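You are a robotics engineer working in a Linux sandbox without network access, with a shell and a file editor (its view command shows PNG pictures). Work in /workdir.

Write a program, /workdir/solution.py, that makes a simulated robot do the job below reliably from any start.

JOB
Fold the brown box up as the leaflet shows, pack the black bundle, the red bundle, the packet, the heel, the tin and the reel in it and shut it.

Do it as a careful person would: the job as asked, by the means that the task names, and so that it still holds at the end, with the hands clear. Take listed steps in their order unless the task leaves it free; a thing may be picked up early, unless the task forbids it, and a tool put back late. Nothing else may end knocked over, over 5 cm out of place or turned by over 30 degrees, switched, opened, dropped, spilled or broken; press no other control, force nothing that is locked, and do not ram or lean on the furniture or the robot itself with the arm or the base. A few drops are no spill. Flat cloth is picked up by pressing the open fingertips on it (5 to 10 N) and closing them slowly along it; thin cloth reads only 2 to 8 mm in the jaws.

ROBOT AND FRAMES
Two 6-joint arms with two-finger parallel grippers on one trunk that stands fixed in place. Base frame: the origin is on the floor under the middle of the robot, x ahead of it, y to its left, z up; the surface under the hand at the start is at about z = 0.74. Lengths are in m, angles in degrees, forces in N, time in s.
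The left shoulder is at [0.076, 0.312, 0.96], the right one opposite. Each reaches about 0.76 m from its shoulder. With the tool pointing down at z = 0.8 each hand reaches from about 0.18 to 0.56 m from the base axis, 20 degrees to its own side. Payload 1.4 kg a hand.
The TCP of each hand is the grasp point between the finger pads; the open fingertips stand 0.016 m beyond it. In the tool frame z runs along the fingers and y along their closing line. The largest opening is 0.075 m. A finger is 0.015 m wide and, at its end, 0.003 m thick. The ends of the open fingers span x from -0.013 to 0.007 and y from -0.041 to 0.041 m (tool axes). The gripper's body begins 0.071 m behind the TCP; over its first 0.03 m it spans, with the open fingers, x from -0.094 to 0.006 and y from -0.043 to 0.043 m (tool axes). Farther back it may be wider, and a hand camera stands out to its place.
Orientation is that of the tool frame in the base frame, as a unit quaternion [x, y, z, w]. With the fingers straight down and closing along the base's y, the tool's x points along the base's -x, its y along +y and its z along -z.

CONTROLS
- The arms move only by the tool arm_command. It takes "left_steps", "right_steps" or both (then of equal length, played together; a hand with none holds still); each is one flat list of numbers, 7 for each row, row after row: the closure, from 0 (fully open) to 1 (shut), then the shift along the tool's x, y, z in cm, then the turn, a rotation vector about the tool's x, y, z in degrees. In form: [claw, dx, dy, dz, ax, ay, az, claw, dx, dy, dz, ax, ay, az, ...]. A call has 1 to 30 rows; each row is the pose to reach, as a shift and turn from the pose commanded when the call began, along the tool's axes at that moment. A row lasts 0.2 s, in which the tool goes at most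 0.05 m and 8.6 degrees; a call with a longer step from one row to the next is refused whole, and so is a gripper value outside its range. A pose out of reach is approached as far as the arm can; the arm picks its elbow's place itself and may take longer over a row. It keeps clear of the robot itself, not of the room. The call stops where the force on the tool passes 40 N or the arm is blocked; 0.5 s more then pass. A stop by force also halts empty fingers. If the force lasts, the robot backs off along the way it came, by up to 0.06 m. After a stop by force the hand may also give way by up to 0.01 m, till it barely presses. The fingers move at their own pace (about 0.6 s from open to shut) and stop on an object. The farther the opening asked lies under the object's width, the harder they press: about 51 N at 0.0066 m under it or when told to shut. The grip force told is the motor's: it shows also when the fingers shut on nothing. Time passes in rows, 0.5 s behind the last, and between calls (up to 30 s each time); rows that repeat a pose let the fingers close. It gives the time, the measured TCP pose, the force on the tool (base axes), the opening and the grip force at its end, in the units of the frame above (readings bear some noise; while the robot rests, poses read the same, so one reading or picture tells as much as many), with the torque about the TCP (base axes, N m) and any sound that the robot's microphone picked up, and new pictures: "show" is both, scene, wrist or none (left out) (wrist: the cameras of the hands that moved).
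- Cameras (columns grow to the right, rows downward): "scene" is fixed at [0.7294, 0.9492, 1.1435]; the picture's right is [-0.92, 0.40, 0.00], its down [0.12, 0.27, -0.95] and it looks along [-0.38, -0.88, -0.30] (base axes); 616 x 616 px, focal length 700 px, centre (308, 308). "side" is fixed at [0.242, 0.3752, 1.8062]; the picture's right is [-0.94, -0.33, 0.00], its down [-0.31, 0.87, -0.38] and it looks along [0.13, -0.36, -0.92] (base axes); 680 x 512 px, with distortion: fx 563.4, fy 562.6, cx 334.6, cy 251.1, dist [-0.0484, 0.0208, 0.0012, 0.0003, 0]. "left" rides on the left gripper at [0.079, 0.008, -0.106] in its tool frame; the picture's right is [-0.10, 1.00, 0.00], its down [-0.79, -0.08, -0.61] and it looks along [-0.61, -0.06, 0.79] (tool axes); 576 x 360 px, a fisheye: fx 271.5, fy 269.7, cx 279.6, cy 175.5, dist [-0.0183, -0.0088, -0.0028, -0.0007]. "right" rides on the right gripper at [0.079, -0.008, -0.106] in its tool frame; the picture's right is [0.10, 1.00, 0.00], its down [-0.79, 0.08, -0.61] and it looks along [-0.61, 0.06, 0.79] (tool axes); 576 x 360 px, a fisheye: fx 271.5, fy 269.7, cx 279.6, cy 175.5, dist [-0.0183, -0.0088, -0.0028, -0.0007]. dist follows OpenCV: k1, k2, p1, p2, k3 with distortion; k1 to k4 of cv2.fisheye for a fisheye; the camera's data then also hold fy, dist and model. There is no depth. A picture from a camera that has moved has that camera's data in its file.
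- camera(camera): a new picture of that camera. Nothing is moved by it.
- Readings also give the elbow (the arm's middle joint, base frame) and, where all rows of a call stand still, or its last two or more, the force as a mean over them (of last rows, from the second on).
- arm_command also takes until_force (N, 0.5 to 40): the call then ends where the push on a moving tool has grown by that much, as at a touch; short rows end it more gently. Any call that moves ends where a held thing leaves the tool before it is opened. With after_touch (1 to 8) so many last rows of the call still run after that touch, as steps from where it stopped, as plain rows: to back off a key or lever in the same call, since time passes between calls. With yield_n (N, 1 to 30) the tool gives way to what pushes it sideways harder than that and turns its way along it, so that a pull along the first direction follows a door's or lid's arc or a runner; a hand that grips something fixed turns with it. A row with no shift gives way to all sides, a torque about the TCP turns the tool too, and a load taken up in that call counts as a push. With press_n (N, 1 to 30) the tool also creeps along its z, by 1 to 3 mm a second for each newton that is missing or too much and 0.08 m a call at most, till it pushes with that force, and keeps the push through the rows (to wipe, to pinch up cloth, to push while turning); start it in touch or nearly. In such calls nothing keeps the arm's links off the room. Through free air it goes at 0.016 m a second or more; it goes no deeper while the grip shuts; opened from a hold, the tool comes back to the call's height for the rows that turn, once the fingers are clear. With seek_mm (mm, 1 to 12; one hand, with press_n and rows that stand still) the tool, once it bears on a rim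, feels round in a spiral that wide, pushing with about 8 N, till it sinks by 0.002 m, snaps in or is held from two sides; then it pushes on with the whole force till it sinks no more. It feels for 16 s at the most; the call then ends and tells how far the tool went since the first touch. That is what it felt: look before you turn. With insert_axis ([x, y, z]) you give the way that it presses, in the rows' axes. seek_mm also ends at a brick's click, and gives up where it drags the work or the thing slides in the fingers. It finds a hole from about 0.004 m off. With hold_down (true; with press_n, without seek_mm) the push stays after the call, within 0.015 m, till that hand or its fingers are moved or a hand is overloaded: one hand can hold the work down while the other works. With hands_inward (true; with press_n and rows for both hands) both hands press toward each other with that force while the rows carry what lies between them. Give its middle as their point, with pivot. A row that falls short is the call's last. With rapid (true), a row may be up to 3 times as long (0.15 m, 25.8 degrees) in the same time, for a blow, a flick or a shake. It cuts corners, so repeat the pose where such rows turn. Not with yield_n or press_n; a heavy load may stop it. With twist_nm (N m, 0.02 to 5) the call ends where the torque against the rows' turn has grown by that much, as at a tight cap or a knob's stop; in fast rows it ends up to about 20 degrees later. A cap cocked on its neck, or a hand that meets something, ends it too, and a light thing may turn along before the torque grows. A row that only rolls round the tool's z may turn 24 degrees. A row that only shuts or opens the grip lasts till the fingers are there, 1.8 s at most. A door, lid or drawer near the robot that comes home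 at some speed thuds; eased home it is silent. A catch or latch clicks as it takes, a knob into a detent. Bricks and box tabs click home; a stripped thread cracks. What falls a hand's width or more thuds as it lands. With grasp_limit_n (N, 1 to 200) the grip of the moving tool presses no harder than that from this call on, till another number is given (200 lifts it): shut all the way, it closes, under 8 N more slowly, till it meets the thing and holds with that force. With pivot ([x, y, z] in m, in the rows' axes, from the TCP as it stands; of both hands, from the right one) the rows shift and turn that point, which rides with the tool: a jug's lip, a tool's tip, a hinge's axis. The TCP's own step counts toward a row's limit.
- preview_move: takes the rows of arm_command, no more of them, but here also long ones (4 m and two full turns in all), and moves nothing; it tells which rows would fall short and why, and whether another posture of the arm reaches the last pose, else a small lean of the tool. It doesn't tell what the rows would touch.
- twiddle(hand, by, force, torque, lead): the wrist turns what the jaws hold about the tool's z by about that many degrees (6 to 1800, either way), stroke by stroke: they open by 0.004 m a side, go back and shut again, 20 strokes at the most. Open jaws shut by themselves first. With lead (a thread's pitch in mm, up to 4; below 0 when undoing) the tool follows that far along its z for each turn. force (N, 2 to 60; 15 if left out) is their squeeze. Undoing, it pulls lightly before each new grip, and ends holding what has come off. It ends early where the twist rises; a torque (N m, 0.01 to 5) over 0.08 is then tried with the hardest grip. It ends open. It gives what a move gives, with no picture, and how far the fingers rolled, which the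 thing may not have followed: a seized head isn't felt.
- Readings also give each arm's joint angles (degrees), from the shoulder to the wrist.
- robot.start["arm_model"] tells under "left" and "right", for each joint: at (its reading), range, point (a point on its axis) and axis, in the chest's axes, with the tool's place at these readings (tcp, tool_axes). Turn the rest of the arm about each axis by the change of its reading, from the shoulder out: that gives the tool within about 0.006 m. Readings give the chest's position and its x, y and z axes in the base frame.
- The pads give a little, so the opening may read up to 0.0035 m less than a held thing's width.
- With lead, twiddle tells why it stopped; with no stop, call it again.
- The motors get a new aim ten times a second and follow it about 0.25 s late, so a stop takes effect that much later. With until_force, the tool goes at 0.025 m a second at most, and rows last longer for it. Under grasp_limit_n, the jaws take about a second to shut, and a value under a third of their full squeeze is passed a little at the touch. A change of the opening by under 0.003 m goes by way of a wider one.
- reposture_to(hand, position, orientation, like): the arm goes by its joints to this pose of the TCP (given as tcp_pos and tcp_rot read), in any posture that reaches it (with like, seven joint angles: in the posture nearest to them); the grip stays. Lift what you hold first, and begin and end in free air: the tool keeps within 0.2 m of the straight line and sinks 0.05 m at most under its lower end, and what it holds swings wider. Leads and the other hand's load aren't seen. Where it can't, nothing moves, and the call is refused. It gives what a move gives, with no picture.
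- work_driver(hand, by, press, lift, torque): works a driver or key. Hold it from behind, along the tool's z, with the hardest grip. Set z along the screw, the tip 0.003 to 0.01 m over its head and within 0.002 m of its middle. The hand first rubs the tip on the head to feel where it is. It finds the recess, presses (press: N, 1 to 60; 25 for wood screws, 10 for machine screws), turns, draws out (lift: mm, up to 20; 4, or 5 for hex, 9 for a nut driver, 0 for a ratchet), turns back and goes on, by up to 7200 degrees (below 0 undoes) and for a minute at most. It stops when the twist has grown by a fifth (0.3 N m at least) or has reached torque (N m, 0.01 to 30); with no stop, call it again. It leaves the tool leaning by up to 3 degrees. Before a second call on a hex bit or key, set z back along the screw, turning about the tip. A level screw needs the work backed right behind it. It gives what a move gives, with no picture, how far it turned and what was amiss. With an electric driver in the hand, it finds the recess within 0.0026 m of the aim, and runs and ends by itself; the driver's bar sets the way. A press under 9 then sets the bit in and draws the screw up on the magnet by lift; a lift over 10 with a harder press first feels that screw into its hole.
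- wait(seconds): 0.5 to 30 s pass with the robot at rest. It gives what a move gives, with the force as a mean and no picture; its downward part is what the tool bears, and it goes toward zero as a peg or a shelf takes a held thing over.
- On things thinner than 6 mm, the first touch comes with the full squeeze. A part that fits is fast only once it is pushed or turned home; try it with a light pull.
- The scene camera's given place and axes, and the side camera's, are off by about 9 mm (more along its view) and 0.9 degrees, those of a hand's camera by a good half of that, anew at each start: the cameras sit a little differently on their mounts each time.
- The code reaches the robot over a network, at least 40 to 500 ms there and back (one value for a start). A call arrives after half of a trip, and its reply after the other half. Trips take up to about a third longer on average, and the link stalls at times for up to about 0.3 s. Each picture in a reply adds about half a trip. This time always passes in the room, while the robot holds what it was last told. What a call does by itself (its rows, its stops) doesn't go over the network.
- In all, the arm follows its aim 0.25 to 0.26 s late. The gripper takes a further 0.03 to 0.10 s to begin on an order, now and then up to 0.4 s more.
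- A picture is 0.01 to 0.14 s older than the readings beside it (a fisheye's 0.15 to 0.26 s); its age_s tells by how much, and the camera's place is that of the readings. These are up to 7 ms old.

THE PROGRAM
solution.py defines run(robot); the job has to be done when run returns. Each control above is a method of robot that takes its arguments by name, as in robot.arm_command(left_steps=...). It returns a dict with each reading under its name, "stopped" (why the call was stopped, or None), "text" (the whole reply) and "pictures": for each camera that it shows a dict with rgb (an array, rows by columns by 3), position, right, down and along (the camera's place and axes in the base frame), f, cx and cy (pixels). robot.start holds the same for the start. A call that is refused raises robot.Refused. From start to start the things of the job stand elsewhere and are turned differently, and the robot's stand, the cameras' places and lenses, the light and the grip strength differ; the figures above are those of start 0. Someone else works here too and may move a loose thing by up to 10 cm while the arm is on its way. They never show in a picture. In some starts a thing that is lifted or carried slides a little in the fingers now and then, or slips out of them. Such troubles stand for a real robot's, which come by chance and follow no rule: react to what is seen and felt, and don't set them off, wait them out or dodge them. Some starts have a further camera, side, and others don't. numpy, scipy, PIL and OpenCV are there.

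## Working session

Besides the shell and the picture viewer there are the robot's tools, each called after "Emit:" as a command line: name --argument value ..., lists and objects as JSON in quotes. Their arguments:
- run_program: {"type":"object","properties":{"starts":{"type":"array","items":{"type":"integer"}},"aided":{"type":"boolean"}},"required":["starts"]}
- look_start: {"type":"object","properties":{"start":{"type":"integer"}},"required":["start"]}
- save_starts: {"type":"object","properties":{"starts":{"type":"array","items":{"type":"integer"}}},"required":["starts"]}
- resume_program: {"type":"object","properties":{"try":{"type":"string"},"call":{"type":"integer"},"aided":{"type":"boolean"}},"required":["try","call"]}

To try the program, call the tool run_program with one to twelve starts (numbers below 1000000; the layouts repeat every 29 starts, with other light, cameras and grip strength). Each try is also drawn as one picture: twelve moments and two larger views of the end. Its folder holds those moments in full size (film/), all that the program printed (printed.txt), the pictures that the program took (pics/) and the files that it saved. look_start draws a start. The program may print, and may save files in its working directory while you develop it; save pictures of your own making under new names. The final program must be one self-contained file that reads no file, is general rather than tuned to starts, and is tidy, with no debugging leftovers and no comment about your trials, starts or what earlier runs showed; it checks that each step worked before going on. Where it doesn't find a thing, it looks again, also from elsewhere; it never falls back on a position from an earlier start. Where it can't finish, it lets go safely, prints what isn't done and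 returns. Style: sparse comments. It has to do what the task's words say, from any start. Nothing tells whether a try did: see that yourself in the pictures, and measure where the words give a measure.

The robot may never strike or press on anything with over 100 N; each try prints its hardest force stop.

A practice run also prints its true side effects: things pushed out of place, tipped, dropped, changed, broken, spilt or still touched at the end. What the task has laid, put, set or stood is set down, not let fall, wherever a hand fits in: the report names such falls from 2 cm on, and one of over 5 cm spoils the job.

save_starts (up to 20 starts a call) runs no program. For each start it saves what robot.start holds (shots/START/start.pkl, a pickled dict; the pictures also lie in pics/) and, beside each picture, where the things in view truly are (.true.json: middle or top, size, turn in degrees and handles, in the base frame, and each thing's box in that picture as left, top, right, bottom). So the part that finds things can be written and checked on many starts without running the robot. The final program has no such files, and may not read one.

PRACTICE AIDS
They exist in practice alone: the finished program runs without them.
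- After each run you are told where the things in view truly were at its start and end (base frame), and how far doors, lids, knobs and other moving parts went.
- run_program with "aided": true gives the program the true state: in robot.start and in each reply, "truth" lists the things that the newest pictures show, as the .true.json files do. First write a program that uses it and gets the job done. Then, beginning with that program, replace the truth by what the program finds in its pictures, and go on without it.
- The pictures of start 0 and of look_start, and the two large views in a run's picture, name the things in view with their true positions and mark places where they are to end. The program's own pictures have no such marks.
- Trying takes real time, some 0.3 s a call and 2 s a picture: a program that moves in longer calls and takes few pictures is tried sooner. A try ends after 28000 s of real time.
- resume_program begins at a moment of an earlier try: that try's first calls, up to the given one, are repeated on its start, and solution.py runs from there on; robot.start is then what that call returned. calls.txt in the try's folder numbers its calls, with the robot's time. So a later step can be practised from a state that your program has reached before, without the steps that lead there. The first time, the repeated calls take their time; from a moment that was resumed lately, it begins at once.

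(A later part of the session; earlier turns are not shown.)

```bash
cd /workdir && cat src/a_geometry.py src/b_camera.py src/c_arms.py
```

```text
"""Folds the flat card blank into a box, packs six things in it and shuts it.

Lengths are in mm, angles in degrees, forces in N. The box frame has its origin under the middle of the bottom,
x toward the lid and y to the left. Moves are written for the left hand and mirrored for the right one.
"""
import re
import time

import cv2
import numpy as np
from scipy.spatial.transform import Rotation

X, Y, Z = np.eye(3)
HANDS = ("left", "right")
OTHER = {"left": "right", "right": "left"}
SIDE = {"left": 1, "right": -1}
MIRROR = {"left": np.array([1, 1, 1]), "right": np.array([1, -1, 1])}
TABLE = 740.0
TIP = np.array([3.0, 0.0, 14.5])                        # shut fingertips in the tool frame


class Failed(Exception):
    pass


class Stopped(Failed):
    pass


# ---- geometry

def unit(v):
    v = np.asarray(v, float)
    return v / (np.linalg.norm(v, axis=-1, keepdims=True) + 1e-12)


def turned(vector):
    return cv2.Rodrigues(np.radians(np.asarray(vector, float)))[0]


def rot(axis, deg):
    return turned(unit(axis) * deg)


def rotvec(R):
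    return np.degrees(Rotation.from_matrix(R[:3, :3]).as_rotvec())


def pose(p=(0, 0, 0), R=np.eye(3)):
    T = np.eye(4)
    T[:3, :3], T[:3, 3] = R, p
    return T


def nudge(x):
    return pose(x[:3], turned(x[3:6]))


def about(point, axis, deg):
    R = rot(axis, deg)
    return pose(point - R @ point, R)


def on_table(x, y, yaw=0.0):
    return pose([x, y, TABLE], rot(Z, yaw))


def heading(v):
    return np.degrees(np.arctan2(v[1], v[0]))


def flat(T):
    return on_table(T[0, 3], T[1, 3], heading(T[:3, 0]))


def inv(T):
    return pose(-T[:3, :3].T @ T[:3, 3], T[:3, :3].T)


def apply(T, P):
    return np.asarray(P, float) @ T[:3, :3].T + T[:3, 3]


def blend(A, B, t):
    return pose(A[:3, 3] * (1 - t) + B[:3, 3] * t, A[:3, :3] @ turned(rotvec(inv(A) @ B) * t))


def apart(A, B):
    return np.linalg.norm(A[:3, 3] - B[:3, 3]), np.linalg.norm(rotvec(inv(A) @ B))


def wrap(a, period=360):
    return (a + period / 2) % period - period / 2


def between(keys, count):
    """The rows after the first of a table, with `count` even steps from each row to the next."""
    keys = np.array(keys, float)
    return np.concatenate([np.linspace(a, b, count + 1)[1:] for a, b in zip(keys[:-1], keys[1:])])


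def robust_step(residual, x, sigma, scale):
    """One Gauss-Newton step on Cauchy-weighted residuals with a zero-mean prior on x."""
    r = residual(x)
    J = np.array([(residual(x + e * 1e-3) - r) / 1e-3 for e in np.eye(len(x))]).T
    w = 1 / (scale ** 2 + r ** 2)
    return x - np.linalg.solve(J.T @ (J * w[:, None]) + np.diag(1 / sigma ** 2), J.T @ (w * r) + x / sigma ** 2)


def tool(tip, z, x, at=TIP):
    """The tool pose that has its point `at` on `tip`, its fingers along z and its flat side toward x."""
    z = unit(z)
    y = unit(np.cross(z, x))
    R = np.array([np.cross(y, z), y, z]).T
    return pose(np.asarray(tip, float) - R @ at, R)


def lean(forward=0.0, inward=0.0, toward=180.0):
    """Directions of the fingers, tipped away from the robot and toward the middle, and of their flat side."""
    return rot(X, -inward) @ rot(Y, -forward) @ -Z, rot(Z, toward) @ X


def leans(*keys):
    """A lean for each fold angle, from rows of: angle, forward, inward, toward."""
    K = np.array(keys, float)
    return lambda a: lean(*(np.interp(a, K[:, 0], K[:, i]) for i in (1, 2, 3)))


# ---- hand cameras

class Picture:
    def __init__(self, data):
        self.rgb = data["rgb"]
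        self.f = np.array([data["f"], data.get("fy", data["f"])])
        self.c = np.array([data["cx"], data["cy"]])
        self.k = np.asarray(data["dist"], float)
        axes = np.array([data["right"], data["down"], data["along"]]).T
        self.T = pose(np.asarray(data["position"]) * 1000, Rotation.from_matrix(axes).as_matrix())

    def project(self, P, T=None):
        v = apply(inv(self.T if T is None else T), P)
        r = np.linalg.norm(v[..., :2], axis=-1, keepdims=True) + 1e-9
        t = np.minimum(np.arctan2(r, v[..., 2:]), 1.45)
        return v[..., :2] / r * t * np.polyval([*self.k[::-1], 1], t * t) * self.f + self.c

    def rays(self, px):
        seen = (np.asarray(px, float) - self.c) / self.f
        t = d = np.linalg.norm(seen, axis=-1, keepdims=True) + 1e-9
        for _ in range(6):
            t = d / np.polyval([*self.k[::-1], 1], np.minimum(t, 1.45) ** 2)
        return np.concatenate([seen / d * np.sin(t), np.cos(t)], -1) @ self.T[:3, :3].T

    def on_level(self, px, z):
        rays = self.rays(px)
        return self.T[:3, 3] + rays * (z - self.T[2, 3]) / np.minimum(rays[..., 2:], -0.02)

    def inside(self, px, rim=3):
        h, w = self.rgb.shape[:2]
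        ok = (px[..., 0] > rim) & (px[..., 0] < w - 1 - rim) & (px[..., 1] > rim) & (px[..., 1] < h - 1 - rim)
        return ok & (np.linalg.norm((px - self.c) / self.f, axis=-1) < 1.03)

    def develop(self, white, mount):
        """Adds the white-balanced colour, the brightness, how card-like each pixel is and where the gripper isn't."""
        tint, self.light = colours(self.rgb)
        tint = (tint - white).astype(np.float32)
        self.hue, self.saturation = np.degrees(np.arctan2(tint[..., 1], tint[..., 0])), np.linalg.norm(tint, axis=-1)
        brown, stray = tint @ CARD / (CARD @ CARD), np.abs(tint @ unit(CARD[::-1] * [1, -1]))
        self.card = (ramp(brown, 0.2, 0.9) * ramp(brown, 2.1, 1.7) * ramp(stray, 0.13, 0.07)).astype(np.float32)
        hidden = np.zeros(self.light.shape, np.uint8)
        for s in (1, -1):
            for part in zip(FINGER_SHADOW[:-1], FINGER_SHADOW[1:]):
                P = [(x, s * (self.gap / 2 + y), z) for z, back, half in part for x, y in ((7, 0), (7, half), (back, 0))]
                cv2.fillConvexPoly(hidden, cv2.convexHull(np.int32(self.project(P, mount))), 1)
        cv2.fillPoly(hidden, [np.int32(self.project(BODY_SHADOW, mount))], 1)
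        rows, columns = np.indices(hidden.shape)
        self.free = (self.inside(np.stack([columns, rows], -1)) & (cv2.dilate(hidden, np.ones((7, 7))) == 0)
                     ).astype(np.float32)


CARD = np.array([0.175, -0.23])                         # tint: logs of red and of blue over green
FINGER_SHADOW = [(15, -3, 3), (0, -16, 5.5), (-20, -28, 10.5), (-50, -60, 23), (-62, -90, 25)]
BODY_SHADOW = [(7, y, -62) for y in range(-54, 55, 18)] + [(7, 54, -140), (7, 0, -140), (7, -54, -140)]


def ramp(v, zero, one):
    return np.clip((v - zero) / (one - zero), 0, 1)


def colours(rgb):
    logs = np.log(cv2.GaussianBlur(rgb.astype(np.float32), (0, 0), 0.6) + 3)
    return logs[..., ::2] - logs[..., 1:2], logs[..., 1]


def find_white(pictures):
    """A camera's colour cast: the tint that is common both as the light table and, shifted, as the card."""
    tint, light = (np.concatenate([part[:230:2, ::2].reshape(115 * part.shape[1] // 2, -1) for part in parts])
                   for parts in zip(*(colours(p.rgb) for p in pictures)))
    bins = np.arange(-0.405, 0.41, 0.01)
    table, card = (cv2.GaussianBlur(np.histogram2d(*t.T, bins=bins)[0], (0, 0), 1.5)
                   for t in (tint[light[:, 0] > np.log(100)], tint[light[:, 0] > np.log(60)] - CARD))
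    return bins[list(np.unravel_index(np.argmax(table * card), table.shape))] + 0.005


def sample(image, px):
    grid = px.reshape(len(px), -1, 2).astype(np.float32)
    return cv2.remap(image, grid, None, cv2.INTER_LINEAR).reshape(px.shape[:-1] + image.shape[2:])


def peak(score):
    """Sub-sample place and height of the maximum of each row."""
    rows = np.arange(len(score))
    k = np.clip(score.argmax(1), 1, score.shape[1] - 2)
    a, b, c = score[rows, k - 1], score[rows, k], score[rows, k + 1]
    return k + np.clip(0.5 * (a - c) / np.minimum(a - 2 * b + c, -1e-6), -1, 1), b


FINGER_OUTER = [(7, 40.6, 12), (7, 42.8, 0), (7, 44.9, -12), (7, 48.0, -20), (7, 60.6, -50)]
FINGER_INNER = [(5.5, 37.5, 14), (-3.1, 37.5, 14.1), (-8, 37.5, 9.5), (-17.4, 37.5, -1.6), (-30.5, 37.5, -22.5)]


def fit_mount(pictures, mount):
    """Where the hand camera sits on the tool, from the outline of the open fingers."""
    P, D, side = [], [], []
    for line, out in ((FINGER_OUTER, 1), (FINGER_INNER, -1)):
        for a, b in zip(np.array(line[:-1], float), np.array(line[1:], float)):
            for t in np.arange(0, 1, 1.5 / np.linalg.norm(b - a)):
                for hand in HANDS:
                    P.append((a + t * (b - a)) * MIRROR[hand])
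                    D.append(unit(b - a) * MIRROR[hand])
                    side.append(SIDE[hand] * out)
    P, D, side, pic = np.array(P), np.array(D), np.array(side), pictures[0]
    grey = np.mean([p.rgb.max(-1) for p in pictures], 0).astype(np.float32)
    coarse = np.log(cv2.GaussianBlur(grey, (0, 0), 0.6) + 20)
    x, sigma = np.zeros(6), np.array([5, 5, 5, 0.4, 0.4, 0.4])
    for reach in (30, 16, 8, 4, 3):
        px = pic.project(P, mount @ nudge(x))
        along = unit(pic.project(P + 0.1 * D, mount @ nudge(x)) - px)
        normal = np.c_[along[:, 1], -along[:, 0]] * side[:, None]
        steps = np.arange(-reach - 1, reach + 1.1, 0.5)
        line = sample(coarse if reach > 4 else grey, px[:, None] + normal[:, None] * steps[:, None])
        found = px + normal * (peak(line[:, 4:] - line[:, :-4])[0] / 2 - reach)[:, None]
        for _ in range(5):
            x = robust_step(lambda v: ((pic.project(P, mount @ nudge(v)) - found) * normal).sum(1), x, sigma,
                            max(0.7, reach / 5))
    return mount @ nudge(x)


# ---- arms

JOINTS = [0, 1, 3, 4, 5, 6]
STICK = np.array([0.15, 1.2, 0.8, 0.82, 0.85, 0.9])     # joint friction as an angle
SAG = np.array([0.0, 0.3, 0.2, 0.0, 0.0, 0.0])
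GAIN = np.radians([80, 80, 80, 10, 10, 10])             # joint stiffness, N m per degree
PLAY = np.array([-0.15, 0.0, 0.1, -0.4, -0.55, -0.85])  # backlash


class Arm:
    """Kinematics of one arm, and a fitted model of how the real tool differs from its readings."""
    SIGMA = np.r_[[2.5] * 6, [3.0] * 3, [0.7] * 3, [2.0] * 3, [0.6] * 6, [0.25] * 6]

    def __init__(self, model, chest):
        self.at = np.array(model["at"])[JOINTS]
        self.low, self.high = np.array(model["range"])[JOINTS].T
        self.low[2] = 18
        self.points = (np.array(model["point"])[JOINTS] + chest) * 1000
        self.axes = unit(np.array(model["axis"])[JOINTS])
        self.home = pose((np.array(model["tcp"]) + chest) * 1000,
                         Rotation.from_matrix(np.array(model["tool_axes"]).T).as_matrix())
        self.K = np.array([np.cross(np.eye(3), a) for a in self.axes])
        self.set_error(np.zeros(len(self.SIGMA)))

    def set_error(self, e):
        self.error = e
        self.foot = pose(self.points[0]) @ nudge(e[6:12]) @ pose(-self.points[0])
        self.end = pose(e[12:15])

    def chain(self, q):
        a = np.radians(q - self.at)[:, None, None]
        turns = np.eye(3) + np.sin(a) * self.K + (1 - np.cos(a)) * (self.K @ self.K)
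        R, p, points, axes = np.eye(3), np.zeros(3), np.empty((6, 3)), np.empty((6, 3))
        for i in range(6):
            points[i], axes[i] = R @ self.points[i] + p, R @ self.axes[i]
            R = R @ turns[i]
            p = points[i] - R @ self.points[i]
        return pose(p, R) @ self.home, points, axes

    def fk(self, q):
        return self.chain(q)[0]

    def jacobian(self, q):
        T, points, axes = self.chain(q)
        return T, np.vstack([np.cross(axes, T[:3, 3] - points).T, axes.T])

    def ik(self, T, q=None):
        if q is None:
            q = np.array([heading(T[:3, 3] - self.points[0]) * self.axes[0][2], 40, 80, 40, 90, 0])
        for _ in range(25):
            M, J = self.jacobian(q)
            miss = np.r_[T[:3, 3] - M[:3, 3], cv2.Rodrigues(T[:3, :3] @ M[:3, :3].T)[0].ravel() * 200]
            if np.abs(miss).max() < 0.02:
                return np.r_[q[:5], wrap(q[5])], True
            J[3:] *= 200
            step = np.degrees(np.linalg.solve(J.T @ J + 10 * np.eye(6), J.T @ miss))
            q = q + step * min(1, 25 / np.abs(step).max())
            q[2] = max(q[2], 2)
        return q, False

    def slip(self, q, way):
        e = self.error
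        return e[:6] + e[15:21] * (q - [40, 40, 80, 50, 90, 0]) / 50 + (PLAY + e[21:27]) * way

    def real(self, q, way):
        return self.foot @ self.fk(q + self.slip(q, way)) @ self.end

    def solve(self, T, q=None, way=0.0):
        """Motor angles that bring the real tool to T, and how many degrees they keep from the joints' ends."""
        joints, found = self.ik(inv(self.foot) @ T @ inv(self.end), q)
        q = joints - self.slip(joints - self.slip(joints, way), way)
        return q, min((q - self.low).min(), (self.high - q).min()) if found else -np.inf


class Step:
    """A waypoint: real tool pose, opening, force to lean with, and the most mm per row on the way there."""

    def __init__(self, T=None, gap=None, push=(0, 0, 0), pace=30.0, rows=1, swing=False):
        self.T, self.gap, self.push = T, gap, np.asarray(push, float)
        self.pace, self.rows, self.swing = pace, rows, swing


class Hand:
    def __init__(self, name, start):
        self.name = name
        self.arm = Arm(start["arm_model"][name], np.array(start["chest position"]))
        self.read(start)
        self.settle()
        self.way = np.zeros(6)
        self.claw = float(np.clip(1 - self.gap / 75, 0, 1))
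        self.mount = inv(self.told) @ Picture(start["pictures"][name]).T

    def read(self, reply):
        n = self.name
        self.told = pose(np.array(reply[n + "_tcp_pos"]) * 1000, Rotation.from_quat(reply[n + "_tcp_rot"]).as_matrix())
        self.q = np.array(reply[n + "_joint angles"])[JOINTS]
        self.force = np.array(reply[n + "_force"])
        self.gap = reply[n + "_finger_gap"] * 1000

    def settle(self):
        """Takes the measured pose as the commanded one, as the robot does after a stop."""
        self.sent, self.aim, self.at = self.told, self.q, self.q
        self.lead, self.push, self.moved = np.zeros(6), np.zeros(3), False

    @property
    def T(self):
        return self.arm.real(self.q, self.way)

    @property
    def goal(self):
        return self.arm.real(self.aim, self.way)

    @property
    def tip(self):
        return apply(self.T, TIP)

    def give(self, direction):
        """How many mm the tip yields for each newton along this direction."""
        lever = self.arm.jacobian(self.q)[1][:3].T @ direction
        return lever @ np.radians(lever / 1000 / GAIN)

    def flex(self, q):
        return self.arm.jacobian(q)[1][:3].T @ self.push / 1000 / GAIN

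    def rows(self, step):
        """Commands for one waypoint, led by the joints' friction and by the force asked."""
        arm = self.arm
        if step.T is None and step.push.any() and not self.moved:
            self.aim = self.q
        self.moved = True
        A, push, first, out = self.goal, self.push, self.aim, []
        B = A if step.T is None else step.T
        self.claw = self.claw if step.gap is None else 1 - step.gap / 75
        far, turn = apart(A, B)
        count = max(step.rows, int(np.ceil(max(far / step.pace, turn / min(7.0, step.pace)))))
        if step.swing:
            last, room = arm.solve(B, None, self.way)
            count = max(count, int(np.abs(last - first).max() / 8) + 1)
        for t in np.arange(1, count + 1) / count:
            q, room = (first + t * (last - first), room) if step.swing else arm.solve(blend(A, B, t), self.aim, self.way)
            if room < -6:
                raise Failed(f"the {self.name} arm cannot reach {B[:3, 3].round()}")
            way = np.clip(self.way + (q - self.aim) / 0.7, -1, 1)
            q = np.clip(q - arm.slip(q, way) + arm.slip(q, self.way), arm.low, arm.high)
            self.aim, self.way, self.push = q, way, push + t * (step.push - push)
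            q = q + self.flex(q)
            moving = np.abs(q - self.at) > 0.15
            self.lead, self.at = np.where(moving, np.sign(q - self.at), self.lead), np.where(moving, q, self.at)
            command = np.clip(q + STICK * self.lead - SAG, arm.low + [0.5, 0.5, -3.5, 0.5, 0.5, 0.5], arm.high - 0.5)
            out.append((arm.fk(command), self.claw))
        return out


class Rig:
    def __init__(self, robot):
        self.robot = robot
        self.hands = {n: Hand(n, robot.start) for n in HANDS}
        self.clicks, self.still = 0, True

    def call(self, control, **args):
        self.still = control == "camera"
        reply = getattr(self.robot, control)(**args)
        self.clicks += sum(line.count("click") for line in reply.get("text", "").split("\n") if "heard" in line)
        if "left_tcp_pos" in reply:
            for hand in self.hands.values():
                hand.read(reply)
        return reply

    def picture(self, name):
        if not self.still:
            time.sleep(0.25)
        hand = self.hands[name]
        picture = Picture(self.call("camera", camera=name)["pictures"][name])
        picture.hand, picture.q, picture.way, picture.gap = name, hand.q, hand.way, hand.gap
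        return self.locate(picture)

    def locate(self, picture):
        """Places the camera of a picture by the arm's model."""
        hand = self.hands[picture.hand]
        T = hand.arm.real(picture.q, picture.way)
        picture.T, picture.tip = T @ hand.mount, apply(T, TIP)
        return picture

    def plan(self, plans):
        """Rows for lists of Steps, one list for each hand named, in step with each other."""
        tracks = {n: [] for n in plans}
        for hand in map(self.hands.get, plans):
            hand.at, hand.moved = hand.q + hand.flex(hand.q), False
        for i in range(max(map(len, plans.values()))):
            for n, plan in plans.items():
                if i < len(plan):
                    tracks[n] += self.hands[n].rows(plan[i])
            longest = max(map(len, tracks.values()))
            for track in tracks.values():
                track += track[-1:] * (longest - len(track))
        return [dict(zip(tracks, row)) for row in zip(*tracks.values())]

    def move(self, squeeze=None, **plans):
        hands = [self.hands[n] for n in plans]
        before = [dict(vars(hand)) for hand in hands]
        try:
            rows = self.plan(plans)
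        except Failed:
            for hand, state in zip(hands, before):
                vars(hand).update(state)
            raise
        self.play(rows, squeeze)
        for _ in range(3):
            before = [hand.q for hand in hands]
            if not any(np.abs(hand.q - hand.aim).max() > 4 and not hand.push.any() for hand in hands):
                break
            self.play(rows[-1:] * 2)
            if max(np.abs(hand.q - q).max() for hand, q in zip(hands, before)) < 1:
                break

    def spread(self, rows):
        """The rows with more between them wherever a step would be too long."""
        last, out = {n: self.hands[n].sent for n in rows[0]}, []
        for row in rows:
            parts = 1 + int(max(max(far / 48, turn / 8.3) for n in row for far, turn in [apart(last[n], row[n][0])]))
            out += [{n: (blend(last[n], T, k / parts), claw) for n, (T, claw) in row.items()} for k in range(1, parts + 1)]
            last = {n: row[n][0] for n in row}
        return out

    def play(self, rows, squeeze=None):
        """Sends rows. A call that ends only because card came loose from the jaws is taken up where it ended."""
        rows, patience = self.spread(rows), 3
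        while rows:
            held = {n: (hand.sent, hand.claw) for n, hand in self.hands.items()}
            reply = self.send(rows[:30], squeeze)
            stop = str(reply["stopped"] or "")
            short = [line for line in reply["text"].split("\n") if "out of reach" in line]
            if "left the tool" in stop and patience and not short:
                for hand in self.hands.values():
                    hand.sent = hand.told
                done = min([int(row) for row in re.findall(r"row (\d+)", stop)] + [len(rows), 30]) - 1
                rows, patience = self.spread([held | row for row in rows[done:]]), patience - 1
            elif stop or short:
                idle = {n: [Step(push=hand.push, rows=2)] for n, hand in self.hands.items()
                        if n not in rows[0] and hand.push.any()}
                for n in HANDS if stop else rows[0]:
                    self.hands[n].settle()
                if idle and stop:
                    self.move(**idle)
                raise Stopped(stop or short[0])
            else:
                rows = rows[30:]

    def send(self, rows, squeeze):
        args = {} if squeeze is None else {"grasp_limit_n": squeeze}
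        for n in rows[0]:
            back = inv(self.hands[n].sent)
            args[n + "_steps"] = [float(v) for row in rows for D in [back @ row[n][0]]
                                  for v in (row[n][1], *D[:3, 3] / 10, *rotvec(D))]
        reply = self.call("arm_command", **args)
        for n in rows[0]:
            self.hands[n].sent = rows[-1][n][0]
        return reply
```

```bash
cd /workdir && cat src/d_box.py src/e_track.py src/f_things.py
```

```text
# ---- the box as hinged panels: parent, a point of the crease, its axis, outline on the flat blank

def mirrored(half):
    return half + [(x, -y) for x, y in half[::-1]]


PANELS = {
    "bottom": (None, None, None, mirrored([(-79, 106.5), (79, 106.5)])),
    "front": ("bottom", (-79, 0), Y, mirrored([(-128.2, 107), (-79, 107)])),
    "top": ("front", (-128.2, 0), Y, mirrored([(-134.8, 103), (-128.2, 103)])),
    "inner": ("top", (-134.8, 0), Y, mirrored([(-181.4, 100.4), (-134.8, 103)])),
    "back": ("bottom", (79, 0), -Y, mirrored([(79, 106.5), (128.3, 106.5)])),
    "lid": ("back", (128.3, 0), -Y, mirrored([(128.3, 102.1), (277, 102.1)])),
    "flap": ("lid", (277, 0), -Y, mirrored([(277, 97.8), (318.7, 85.3)])),
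}
for _hand, _s in SIDE.items():
    for _part, _parent, _at, _axis, _outline in (
            ("side", "bottom", (0, 106.5), _s * X, [(-76, 106.5), (-76, 155.7), (76, 155.7), (76, 106.5)]),
            ("front ear", _hand + " side", (-75.7, 0), Y,
             [(-134.7, 109.3), (-134.7, 144), (-114, 153.7), (-76, 153.7), (-76, 109.3)]),
            ("back ear", _hand + " side", (75.7, 0), -Y,
             [(76, 109.7), (76, 153.8), (112, 153.8), (131.9, 144), (131.9, 109.7)]),
            ("wing", "lid", (0, 102.1), _s * X,
             [(134, 102.1), (142, 117), (158, 131.4), (181, 143.5), (255.5, 143.5), (270, 102.1)])):
        PANELS[f"{_hand} {_part}"] = (_parent, (_at[0], _s * _at[1]), _axis, [(x, _s * y) for x, y in _outline][::_s])
HINGES = list(PANELS)[1:]
MID = 1.5                                               # half the card's thickness


def frames(angles):
    """For each panel, the motion from its place on the flat blank to its place at these fold angles."""
    out = {"bottom": np.eye(4)}
    for name in HINGES:
        parent, at, axis, _ = PANELS[name]
        out[name] = out[parent] @ about(np.array([*at, MID]), axis, angles.get(name, 0.0))
    return out


def depth_in(outline, P):
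    """How far points lie inside a convex, clockwise outline."""
    O = np.array(outline, float)
    E = unit(np.roll(O, -1, 0) - O)
    return (E[:, 1] * (P[..., None, 0] - O[:, 0]) - E[:, 0] * (P[..., None, 1] - O[:, 1])).min(-1)


def finger_points():
    """The skin of the shut fingers in the tool frame."""
    out = []
    for z in np.arange(15.0, -60, -1.5):
        flare = np.interp(-z, [-15, -9.5, 2, 22, 43, 55, 60], [-3, -8, -17, -30, -50, -75, -94])
        half = np.interp(-z, [-15, -12, 0, 12, 20, 50, 70], [2.7, 3.1, 5.3, 7.4, 10.5, 23, 25])
        out += [(x, s * half * np.interp(x, [-94, 7], [0.5, 1]), z) for x in np.linspace(7, flare, 8) for s in (1, -1)]
    return np.array(out)


FINGERS = finger_points()


# ---- seeing the box

def edge_pieces():
    """Short pieces of all cut edges and creases: panel, middle, half length along the edge, whether a crease."""
    def on_crease(name, p):
        _, at, axis, _ = PANELS[name]
        return np.linalg.norm(np.cross(p - [*at, MID], axis)) < 0.5

    out = []
    for i, (name, (parent, _, _, outline)) in enumerate(PANELS.items()):
        corners = np.c_[outline, np.full(len(outline), MID)]
        for a, b in zip(corners, np.roll(corners, -1, 0)):
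            count = int(np.linalg.norm(b - a) / 15 + 0.4)
            for p in (a + (b - a) * (k + 0.5) / count for k in range(count)):
                if not any(PANELS[child][0] == name and on_crease(child, p) for child in HINGES):
                    tab = p[0] < -181 and 45 < abs(p[1]) < 75
                    out.append((i, p - 2.9 * tab * X, (b - a) / count / 2, bool(parent) and on_crease(name, p)))
    return map(np.array, zip(*out))


def hangs_on(panel, hinge):
    return panel is not None and (panel == hinge or hangs_on(PANELS[panel][0], hinge))


PIECE_PANEL, PIECE_AT, PIECE_HALF, PIECE_CREASE = edge_pieces()
PIECE_PARENT = np.array([list(PANELS).index(panel[0] or "bottom") for panel in PANELS.values()])[PIECE_PANEL]
CARRIES = np.array([[hangs_on(panel, hinge) for hinge in HINGES] for panel in PANELS])
OFFSETS = np.arange(-12, 12.01, 0.5)


class Shape:
    """The box's panels and edges in the room."""

    def __init__(self, box, angles):
        self.frames = np.array([box @ F for F in frames(angles).values()])
        R, p = self.frames[PIECE_PANEL, :3, :3], self.frames[PIECE_PANEL, :3, 3]
        self.at, self.half = (R @ PIECE_AT[..., None])[..., 0] + p, (R @ PIECE_HALF[..., None])[..., 0]
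        self.normal, self.parent_normal = R[..., 2], self.frames[PIECE_PARENT, :3, 2]
        self.pivots = np.array([apply(F, [*PANELS[n][1], MID]) for n, F in zip(HINGES, self.frames[1:])])
        self.axes = np.array([F[:3, :3] @ PANELS[n][2] for n, F in zip(HINGES, self.frames[1:])])

    def hit(self, eye, P):
        """How far from the eye the rays through these points first meet a panel."""
        rays, first = unit(P - eye), np.full(P.shape[:-1], np.inf)
        for F, (_, _, _, outline) in zip(self.frames, PANELS.values()):
            origin, along = apply(inv(F), eye), rays @ F[:3, :3]
            far = (MID - origin[2]) / (along[..., 2] + 1e-9)
            met = (far > 0) & (depth_in(outline, origin + along * far[..., None]) > -0.5)
            first = np.where(met, np.minimum(first, far), first)
        return first

    def surface(self, step=22):
        grid = np.stack(np.meshgrid(np.arange(-176, 320, step), np.arange(-143, 150, step), MID), -1).reshape(-1, 3)
        return np.concatenate([apply(F, grid[depth_in(panel[3], grid) > 3])
                               for F, panel in zip(self.frames, PANELS.values())])


class Edges:
    """The pieces of edge that a camera should see: outline against the room, or a line between card and card."""

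    def __init__(self, picture, camera, shape, among=True):
        eye = camera[:3, 3]
        view = shape.at - eye
        across = unit(np.cross(view, shape.half))
        beside = np.stack([0 * across, 4.5 * across, -4.5 * across])
        hit = shape.hit(eye, shape.at + beside)
        plus, minus = np.isfinite(hit[1:])
        px = picture.project(shape.at, camera)
        keep = among & (hit[0] > np.linalg.norm(view, axis=1) - 2.5) & (plus | minus) & picture.inside(px)
        keep &= np.linalg.norm(np.cross(unit(view), unit(shape.half)), axis=1) > 0.15
        self.picture, self.index, self.outline = picture, np.flatnonzero(keep), (plus != minus)[keep]
        outward = np.cross(shape.normal, shape.half)
        across = (across * np.where(np.where(plus == minus, (across * outward).sum(1) < 0, plus), -1, 1)[:, None])[keep]
        view, normal, parent, crease = view[keep], shape.normal[keep], shape.parent_normal[keep], PIECE_CREASE[keep]
        thick = MID * np.where(crease, 1, np.abs((normal * across).sum(1)))
        facing, parent_facing = (-np.sign((n * view).sum(1, keepdims=True)) for n in (normal, parent))
        cut_shows = ~crease & ((outward[keep] * view).sum(1) < 0)
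        corner = np.where(crease[:, None], 1.2 * unit(normal + parent) * np.where(facing == parent_facing, facing, -1),
                          normal * facing * ~cut_shows[:, None])
        self.at = shape.at[keep] + np.where(self.outline[:, None], across * thick[:, None], MID * corner)
        thick = np.where(self.outline, 0, np.where(crease, 1.2, thick * cut_shows))
        self.px = picture.project(self.at[:, None] + shape.half[keep, None] * np.linspace(-0.7, 0.7, 4)[:, None], camera)
        along = unit(self.px[:, -1] - self.px[:, 0])
        normal = np.c_[along[:, 1], -along[:, 0]]
        moved = picture.project(self.at[:, None] + np.r_[np.eye(3) * 0.1, np.zeros((1, 3))], camera)
        slope = ((moved[:, :3] - moved[:, 3:]) * normal[:, None]).sum(-1) / 0.1
        self.scale = np.abs((slope * across).sum(1))
        sign = np.sign((slope * across).sum(1))[:, None]
        self.normal, self.slope, self.width = normal * sign, slope * sign, thick * self.scale

    def profile(self, image, offsets):
        px = self.px[:, :, None] + self.normal[:, None, None] * offsets[:, None, :, None]
        return sample(image, px).mean(1)

    def score(self, offsets):
        """From 0 to 1, how much each piece looks like its edge when shifted across by these pixels."""
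        picture = self.picture
        span = np.maximum(self.width + 1.1, offsets[:, 1] - offsets[:, 0])[:, None]
        inner, outer = (self.profile(picture.card, offsets + s * (span + 1.5)) for s in (-1, 1))
        near, far = (self.profile(picture.card, offsets + s * span) for s in (-1, 1))
        a, b, c = (self.profile(picture.light, offsets + s * span) for s in (-1, 0, 1))
        outline = np.clip(near - far, 0, 1) * ramp(inner, 0.3, 0.7) * ramp(outer, 0.7, 0.3)
        contrast = np.abs(a - c) + 2 * np.maximum(np.minimum(a, c) - b, 0)
        line = contrast / (contrast + 0.15) * ramp(np.where(a > c, inner, outer), 0.3, 0.7)
        line *= np.where(PIECE_CREASE[self.index, None], 1, ramp(inner, 0.4, 0.8))
        return np.where(self.outline[:, None], outline, line) * (self.profile(picture.free, offsets) > 0.9)


class Sighting:
    """Fits the box's pose, its fold angles and a small error of each camera's pose to pictures."""

    def __init__(self, pictures, box, angles, box_sigma, angle_sigma, camera_sigma):
        self.pictures, self.start = pictures, (box, np.array([angles[n] for n in HINGES]))
        self.sigma = np.r_[box_sigma, [angle_sigma[n] for n in HINGES], np.tile(camera_sigma, len(pictures))]
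        self.set(np.zeros(len(self.sigma)))

    def set(self, x):
        self.x = x
        self.box = self.start[0] @ nudge(x[:6])
        self.angles = dict(zip(HINGES, self.start[1] + x[6:20]))
        self.cameras = [pose(p.tip) @ nudge(e) @ pose(-p.tip) @ p.T for p, e in zip(self.pictures, x[20:].reshape(-1, 6))]
        self.shape = Shape(self.box, self.angles)

    def edges(self, among=True):
        return [Edges(p, camera, self.shape, among) for p, camera in zip(self.pictures, self.cameras)]

    def jacobian(self, i, edges):
        g, P, R = edges.slope, edges.at, self.start[0][:3, :3]
        J = np.zeros((len(g), len(self.x)))
        J[:, :6] = np.c_[g @ R, np.radians(np.cross(P - self.box[:3, 3], g)) @ R]
        swing = np.cross(self.shape.axes, P[:, None] - self.shape.pivots)
        J[:, 6:20] = np.radians((swing * g[:, None]).sum(-1)) * CARRIES[PIECE_PANEL[edges.index]]
        J[:, 20 + 6 * i:26 + 6 * i] = -np.c_[g, np.radians(np.cross(P - self.pictures[i].tip, g))]
        return J

    def refine(self, rounds=12, spread=None):
        """Matches edges within a window that narrows as the fit gets surer."""
        prior = np.diag(1 / self.sigma ** 2)
        window = np.diag(self.sigma ** 2) if spread is None else spread
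        for _ in range(rounds):
            H, b, matched, expected = prior.copy(), -prior @ self.x, 0, 0
            for i, edges in enumerate(self.edges()):
                if not len(edges.index):
                    continue
                J = self.jacobian(i, edges)
                noise = np.where(edges.outline, 0.35 + 0.3 * edges.scale, 0.5 + 0.9 * edges.scale)
                doubt = np.sqrt(np.minimum(((J @ window) * J).sum(1), 900) + noise ** 2)
                offsets = OFFSETS * np.maximum(doubt / 4.5, 0.4)[:, None]
                near = np.exp(-0.5 * (offsets / doubt[:, None]) ** 2)
                weight = edges.score(offsets) ** 3 * near + 1e-9
                total = weight.sum(1)
                shift = (weight * offsets).sum(1) / total
                spreading = (weight * (offsets - shift[:, None]) ** 2).sum(1) / total
                sure = weight.max(1) / (weight.max(1) + np.where(edges.outline, 0.03, 0.02))
                w = sure / (noise ** 2 + 0.5 * spreading + 0.15 * doubt ** 2) * np.clip(1 - spreading / doubt ** 2, 0.1, 1)
                H += J.T @ (J * w[:, None])
                b += J.T @ (w * shift)
                clear = edges.outline & (sample(edges.picture.free, edges.px).min(1) > 0.9)
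                matched, expected = matched + (sure[clear] > 0.6).sum(), expected + clear.sum()
            self.covariance = np.linalg.inv(H)
            self.set(self.x + self.covariance @ b)
            window = 0.4 * window + 0.6 * self.covariance
        self.matched, self.share = matched, matched / max(expected, 1)
        self.doubt = dict(zip(HINGES, np.sqrt(np.diag(self.covariance))[6:20]))
        return self

    def scan(self, hinge, values):
        """Jumps to the angle at which the hinge's panels match best, if the fit has settled at another."""
        k, scores = HINGES.index(hinge), []
        among = CARRIES[PIECE_PANEL, k] & ~(PIECE_CREASE & (PIECE_PANEL == k + 1))
        for value in values:
            shape, total = Shape(self.box, {**self.angles, hinge: value}), 0
            for edges in (Edges(p, camera, shape, among) for p, camera in zip(self.pictures, self.cameras)):
                if len(edges.index):
                    score = edges.score(np.outer(0.5 + edges.scale, [-1, 0, 1])).max(1)
                    total += ((score - 0.35) * (sample(edges.picture.free, edges.px).min(1) > 0.9)).sum()
            scores.append(total - 0.6 * np.log1p(((value - self.start[1][k]) / self.sigma[6 + k]) ** 2))
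        best = values[np.argmax(scores)]
        if abs(best - self.angles[hinge]) > 4:
            self.start[1][k], self.x[6 + k] = best, 0
            self.set(self.x)
            self.refine(5, self.covariance + np.diag(np.eye(len(self.x))[6 + k] * 9))


def search_box(pictures, box, angles, reach, turn):
    """The place on the table near `box` at which most of the box's surface falls on card in the pictures."""
    points = Shape(pose(0 * Z, rot(Z, -heading(box[:3, 0])) @ box[:3, :3]), angles).surface()
    votes = [cv2.blur(np.where(p.light > np.log(60), 2 * p.card - 1, p.card) * p.free, (5, 5)) for p in pictures]
    random = np.random.default_rng(0)
    middle, spread = np.array([*box[:2, 3], heading(box[:3, 0])]), np.array([reach, reach, turn], float) / 2
    for count in (900, 300, 300, 200, 200, 200):
        tries = middle + spread * random.normal(size=(count, 3))
        P = np.array([apply(pose([x, y, box[2, 3]], rot(Z, yaw)), points) for x, y, yaw in tries])
        score = sum(sample(vote, p.project(P)).sum(1) for p, vote in zip(pictures, votes))
        best = tries[np.argsort(-score)[:12]]
        middle, spread = best.mean(0), 1.3 * best.std(0) + 0.1 * spread
    return pose([*middle[:2], box[2, 3]], rot(Z, middle[2] - heading(box[:3, 0])) @ box[:3, :3])


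def calibrate(hands, sightings, box):
    """Fits the arms' errors and the blank's place to the camera poses measured against the blank."""
    n = len(Arm.SIGMA)
    views = [(s.pictures[0], inv(s.box) @ s.cameras[0] @ inv(hands[s.pictures[0].hand].mount),
              np.linalg.inv(np.linalg.cholesky(3 * s.covariance[20:, 20:] + np.diag(np.repeat([1.2, 0.4], 3) ** 2))))
             for s in sightings]

    def place(x):
        return box @ pose([x[-3], x[-2], 0], rot(Z, x[-1]))

    def residual(x):
        for i, hand in enumerate(hands.values()):
            hand.arm.set_error(x[i * n:(i + 1) * n])
        out, B = [], place(x)
        for picture, seen, weight in views:
            T, S = hands[picture.hand].arm.real(picture.q, picture.way), B @ seen
            turn = np.degrees(cv2.Rodrigues(T[:3, :3] @ S[:3, :3].T)[0].ravel())
            out.append(weight @ np.r_[apply(T, TIP) - apply(S, TIP), turn])
        return np.concatenate(out)

    x = np.zeros(2 * n + 3)
    for scale in (10, 3, 1.5, 1.5):
        x = robust_step(residual, x, np.r_[Arm.SIGMA, Arm.SIGMA, 30, 30, 5], scale)
    return place(x), np.abs(residual(x)).reshape(-1, 6).max(1)


# ---- seeing the things to pack

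def oblong(length, width):
    return np.array([(1, 1), (1, -1), (-1, -1), (-1, 1)]) * [length / 2, width / 2]


def arc(radius, first=0, last=340):
    a = np.radians(np.arange(first, last + 1, 20))
    return radius * np.c_[np.cos(a), np.sin(a)]


def coloured(picture, hue, spread, least):
    stray = np.abs(wrap(picture.hue - hue))
    return ramp(stray, spread + 3, spread - 3) * ramp(picture.saturation, 0.85 * least, 1.15 * least)


class Thing:
    """A thing's look: hue, its spread and the least saturation; the outline and heights of the coloured part; a white
    patch on top; the turn after which it looks the same. It is gripped across its y, where it is `width` wide."""

    def __init__(self, name, colour, outline, heights, width, period, patch=None):
        self.name, self.colour, self.width, self.period, self.height = name, colour, width, period, heights[-1]
        outline = between(np.r_[outline, outline[:1]], max(1, 24 // len(outline)))
        self.body = np.array([(*p, z) for p in outline for z in heights[:2]])
        self.patch = None if patch is None else np.array([(*p, self.height) for p in patch])
        self.radius = np.linalg.norm(outline, axis=1).max()

    def mask(self, picture):
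        """From 0 to 1, how much each pixel has this thing's colour."""
        if self.colour:
            return coloured(picture, *self.colour)
        around = np.percentile(picture.light[::4, ::4][picture.free[::4, ::4] > 0], 75)
        return ramp(around - picture.light, 0.7, 1.0) * ramp(picture.saturation, 0.3, 0.22)

    def drawn(self, picture, T, corner, size):
        """The pixels of a window that the coloured part covers when the thing stands at T."""
        image = np.zeros((2 * size[1], 2 * size[0]), np.uint8)
        for points, value in ((self.body, 255), (self.patch, 0)):
            if points is not None:
                px = 2 * (picture.project(apply(T, points)) - corner) + 0.5
                cv2.fillConvexPoly(image, cv2.convexHull(np.int32(px * 16)), value, cv2.LINE_8, 4)
        return cv2.resize(image, tuple(size), interpolation=cv2.INTER_AREA) / np.float32(255)

    def fit(self, picture, mask, strips, place, level):
        """Slides and turns the thing over its colour: its pose, how well the two overlap, how many pixels show."""
        reach = picture.project(np.c_[arc(self.radius + 35) + place, np.full(18, level + self.height / 2)])
        corner = np.maximum(reach.min(0), 0).astype(int)
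        size = np.minimum(reach.max(0), mask.shape[::-1]).astype(int) - corner
        if size.min() < 6:
            return None, 0, 0
        window = np.s_[corner[1]:corner[1] + size[1], corner[0]:corner[0] + size[0]]
        free = picture.free[window]
        colour = np.maximum(mask[window], strips[window]) * free
        vote = 2.4 * colour - free

        def standing(v):
            return pose([*v[:2], level], rot(Z, v[2]))

        def score(v):
            return (self.drawn(picture, standing(v), corner, size) * vote).sum()

        best, view = [], unit(place - picture.T[:2, 3])
        for yaw in np.arange(0, max(self.period, 1), 45):
            v = max((np.array([*place + ahead * view, yaw]) for ahead in range(0, 19, 3)), key=score)
            now = score(v)
            for step in (8, 4, 2, 1, 0.5):
                moves = step * np.diag([1, 1, 57 / self.radius])[:3 if self.period else 2]
                for _ in range(6):
                    value, move = max(((score(v + m), m) for m in (*moves, *-moves)), key=lambda pair: pair[0])
                    if value <= now:
                        break
                    now, v = value, v + move
                if best and step == 4 and now < 0.8 * max(best)[0]:
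                    break
            best.append((now, *v))
        T = standing(max(best)[1:])
        drawn = self.drawn(picture, T, corner, size)
        near = cv2.dilate(drawn, np.ones((int(size.min() / 5) | 1,) * 2))
        shown = (drawn * free).sum()
        overlap = (drawn * colour).sum() / (shown + ((near - drawn) * colour).sum() + 1)
        if "bundle" in self.name:
            overlap *= ramp(min((drawn * part[window]).sum() for part in (mask, strips * (1 - mask))) / (shown + 1), 0, 0.06)
        return T, overlap, shown * ramp(shown / (drawn.sum() + 1), 0.3, 1)

    def find(self, picture, allowed, level=TABLE):
        """Where the thing may be in a picture: pose, overlap and pixels for each blob of its colour and size."""
        mask = self.mask(picture)
        strips = coloured(picture, *PINK) * ramp(picture.saturation, 0.45, 0.35) * ("bundle" in self.name)
        blobs = cv2.morphologyEx(np.uint8(np.maximum(mask, strips) * picture.free > 0.5), cv2.MORPH_CLOSE, np.ones((7, 7)))
        count, labels, stats, middles = cv2.connectedComponentsWithStats(blobs)
        own, pink = (np.bincount(labels.ravel(), part.ravel()) / (stats[:, 4] + 1) for part in (mask, strips))
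        likely = (np.arange(count) > 0) & (own > 0.2) & (pink >= 0.03 * ("bundle" in self.name))
        out = []
        for area, middle in zip(stats[likely, 4], middles[likely]):
            p = picture.on_level(middle, level + 0.7 * self.height)
            usual = (self.radius * picture.f[0] / np.linalg.norm(p - picture.T[:3, 3])) ** 2
            if area > 30 and 0.1 < area / usual < 7 and allowed(p):
                out.append(self.fit(picture, mask, strips, p[:2], level))
        return [found for found in out if found[1] > 0.3]


TABLE_HALF = 320
PINK = (-12, 20, 0.12)
BUNDLE = mirrored([(-51, 10), (33, 16.5), (53, 16.5)])
THINGS = {thing.name: thing for thing in (
    Thing("black bundle", None, BUNDLE, (1, 19), 31.5, 360),
    Thing("red bundle", (8, 25, 0.45), BUNDLE, (1, 19), 31.5, 360),
    Thing("packet", (-148, 28, 0.25), oblong(58, 40), (0, 22), 40, 180, oblong(47, 27)),
    Thing("heel", (-50, 14, 0.44), np.r_[arc(25, 90, 270) - [1, 0], [(26, -24), (26, 24)]], (0, 22), 48, 360),
    Thing("tin", (-78, 14, 0.55), arc(24), (12, 20), 46, 0),
    Thing("reel", (137, 28, 0.35), arc(16), (2, 28, 30), 33, 0, arc(17.5)))}


def find_thing(thing, pictures, allowed, least=0.5):
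    """The pose that most of the pictures agree on, or None."""
    found = [f for picture in pictures for f in thing.find(picture, allowed) if f[1] > least and f[2] > 20]
    weights = np.array([overlap ** 4 * np.sqrt(pixels) for _, overlap, pixels in found])
    places = np.array([T[:3, 3] for T, _, _ in found])
    support = [weights[np.linalg.norm(places - p, axis=1) < 25].sum() + w for p, w in zip(places, weights)]
    return found[np.argmax(support)][0] if found else None


def table_middle(pictures, near):
    """The y of the table's middle, from its two sides."""
    ys = np.arange(-160, 161, 4.0) + near
    grid = np.stack(np.meshgrid(np.arange(280, 440, 8), np.arange(8, 45, 6), TABLE), -1).reshape(-1, 3)
    total = np.zeros(len(ys))
    for picture in pictures:
        bright = np.percentile(picture.light[picture.free > 0], 80)
        plain = np.float32(ramp(picture.light - bright, -0.9, -0.4) * ramp(picture.saturation, 0.16, 0.08))
        for side in (1, -1):
            inner, outer = (picture.project(grid * [1, s * side, 1] + np.outer(ys + side * TABLE_HALF, Y)[:, None])
                            for s in (-1, 1))
            shown = sample(picture.free, inner) * sample(picture.free, outer)
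            total += ((sample(plain, inner) - sample(plain, outer)) * shown).sum(1)
    return ys[total.argmax()]
```

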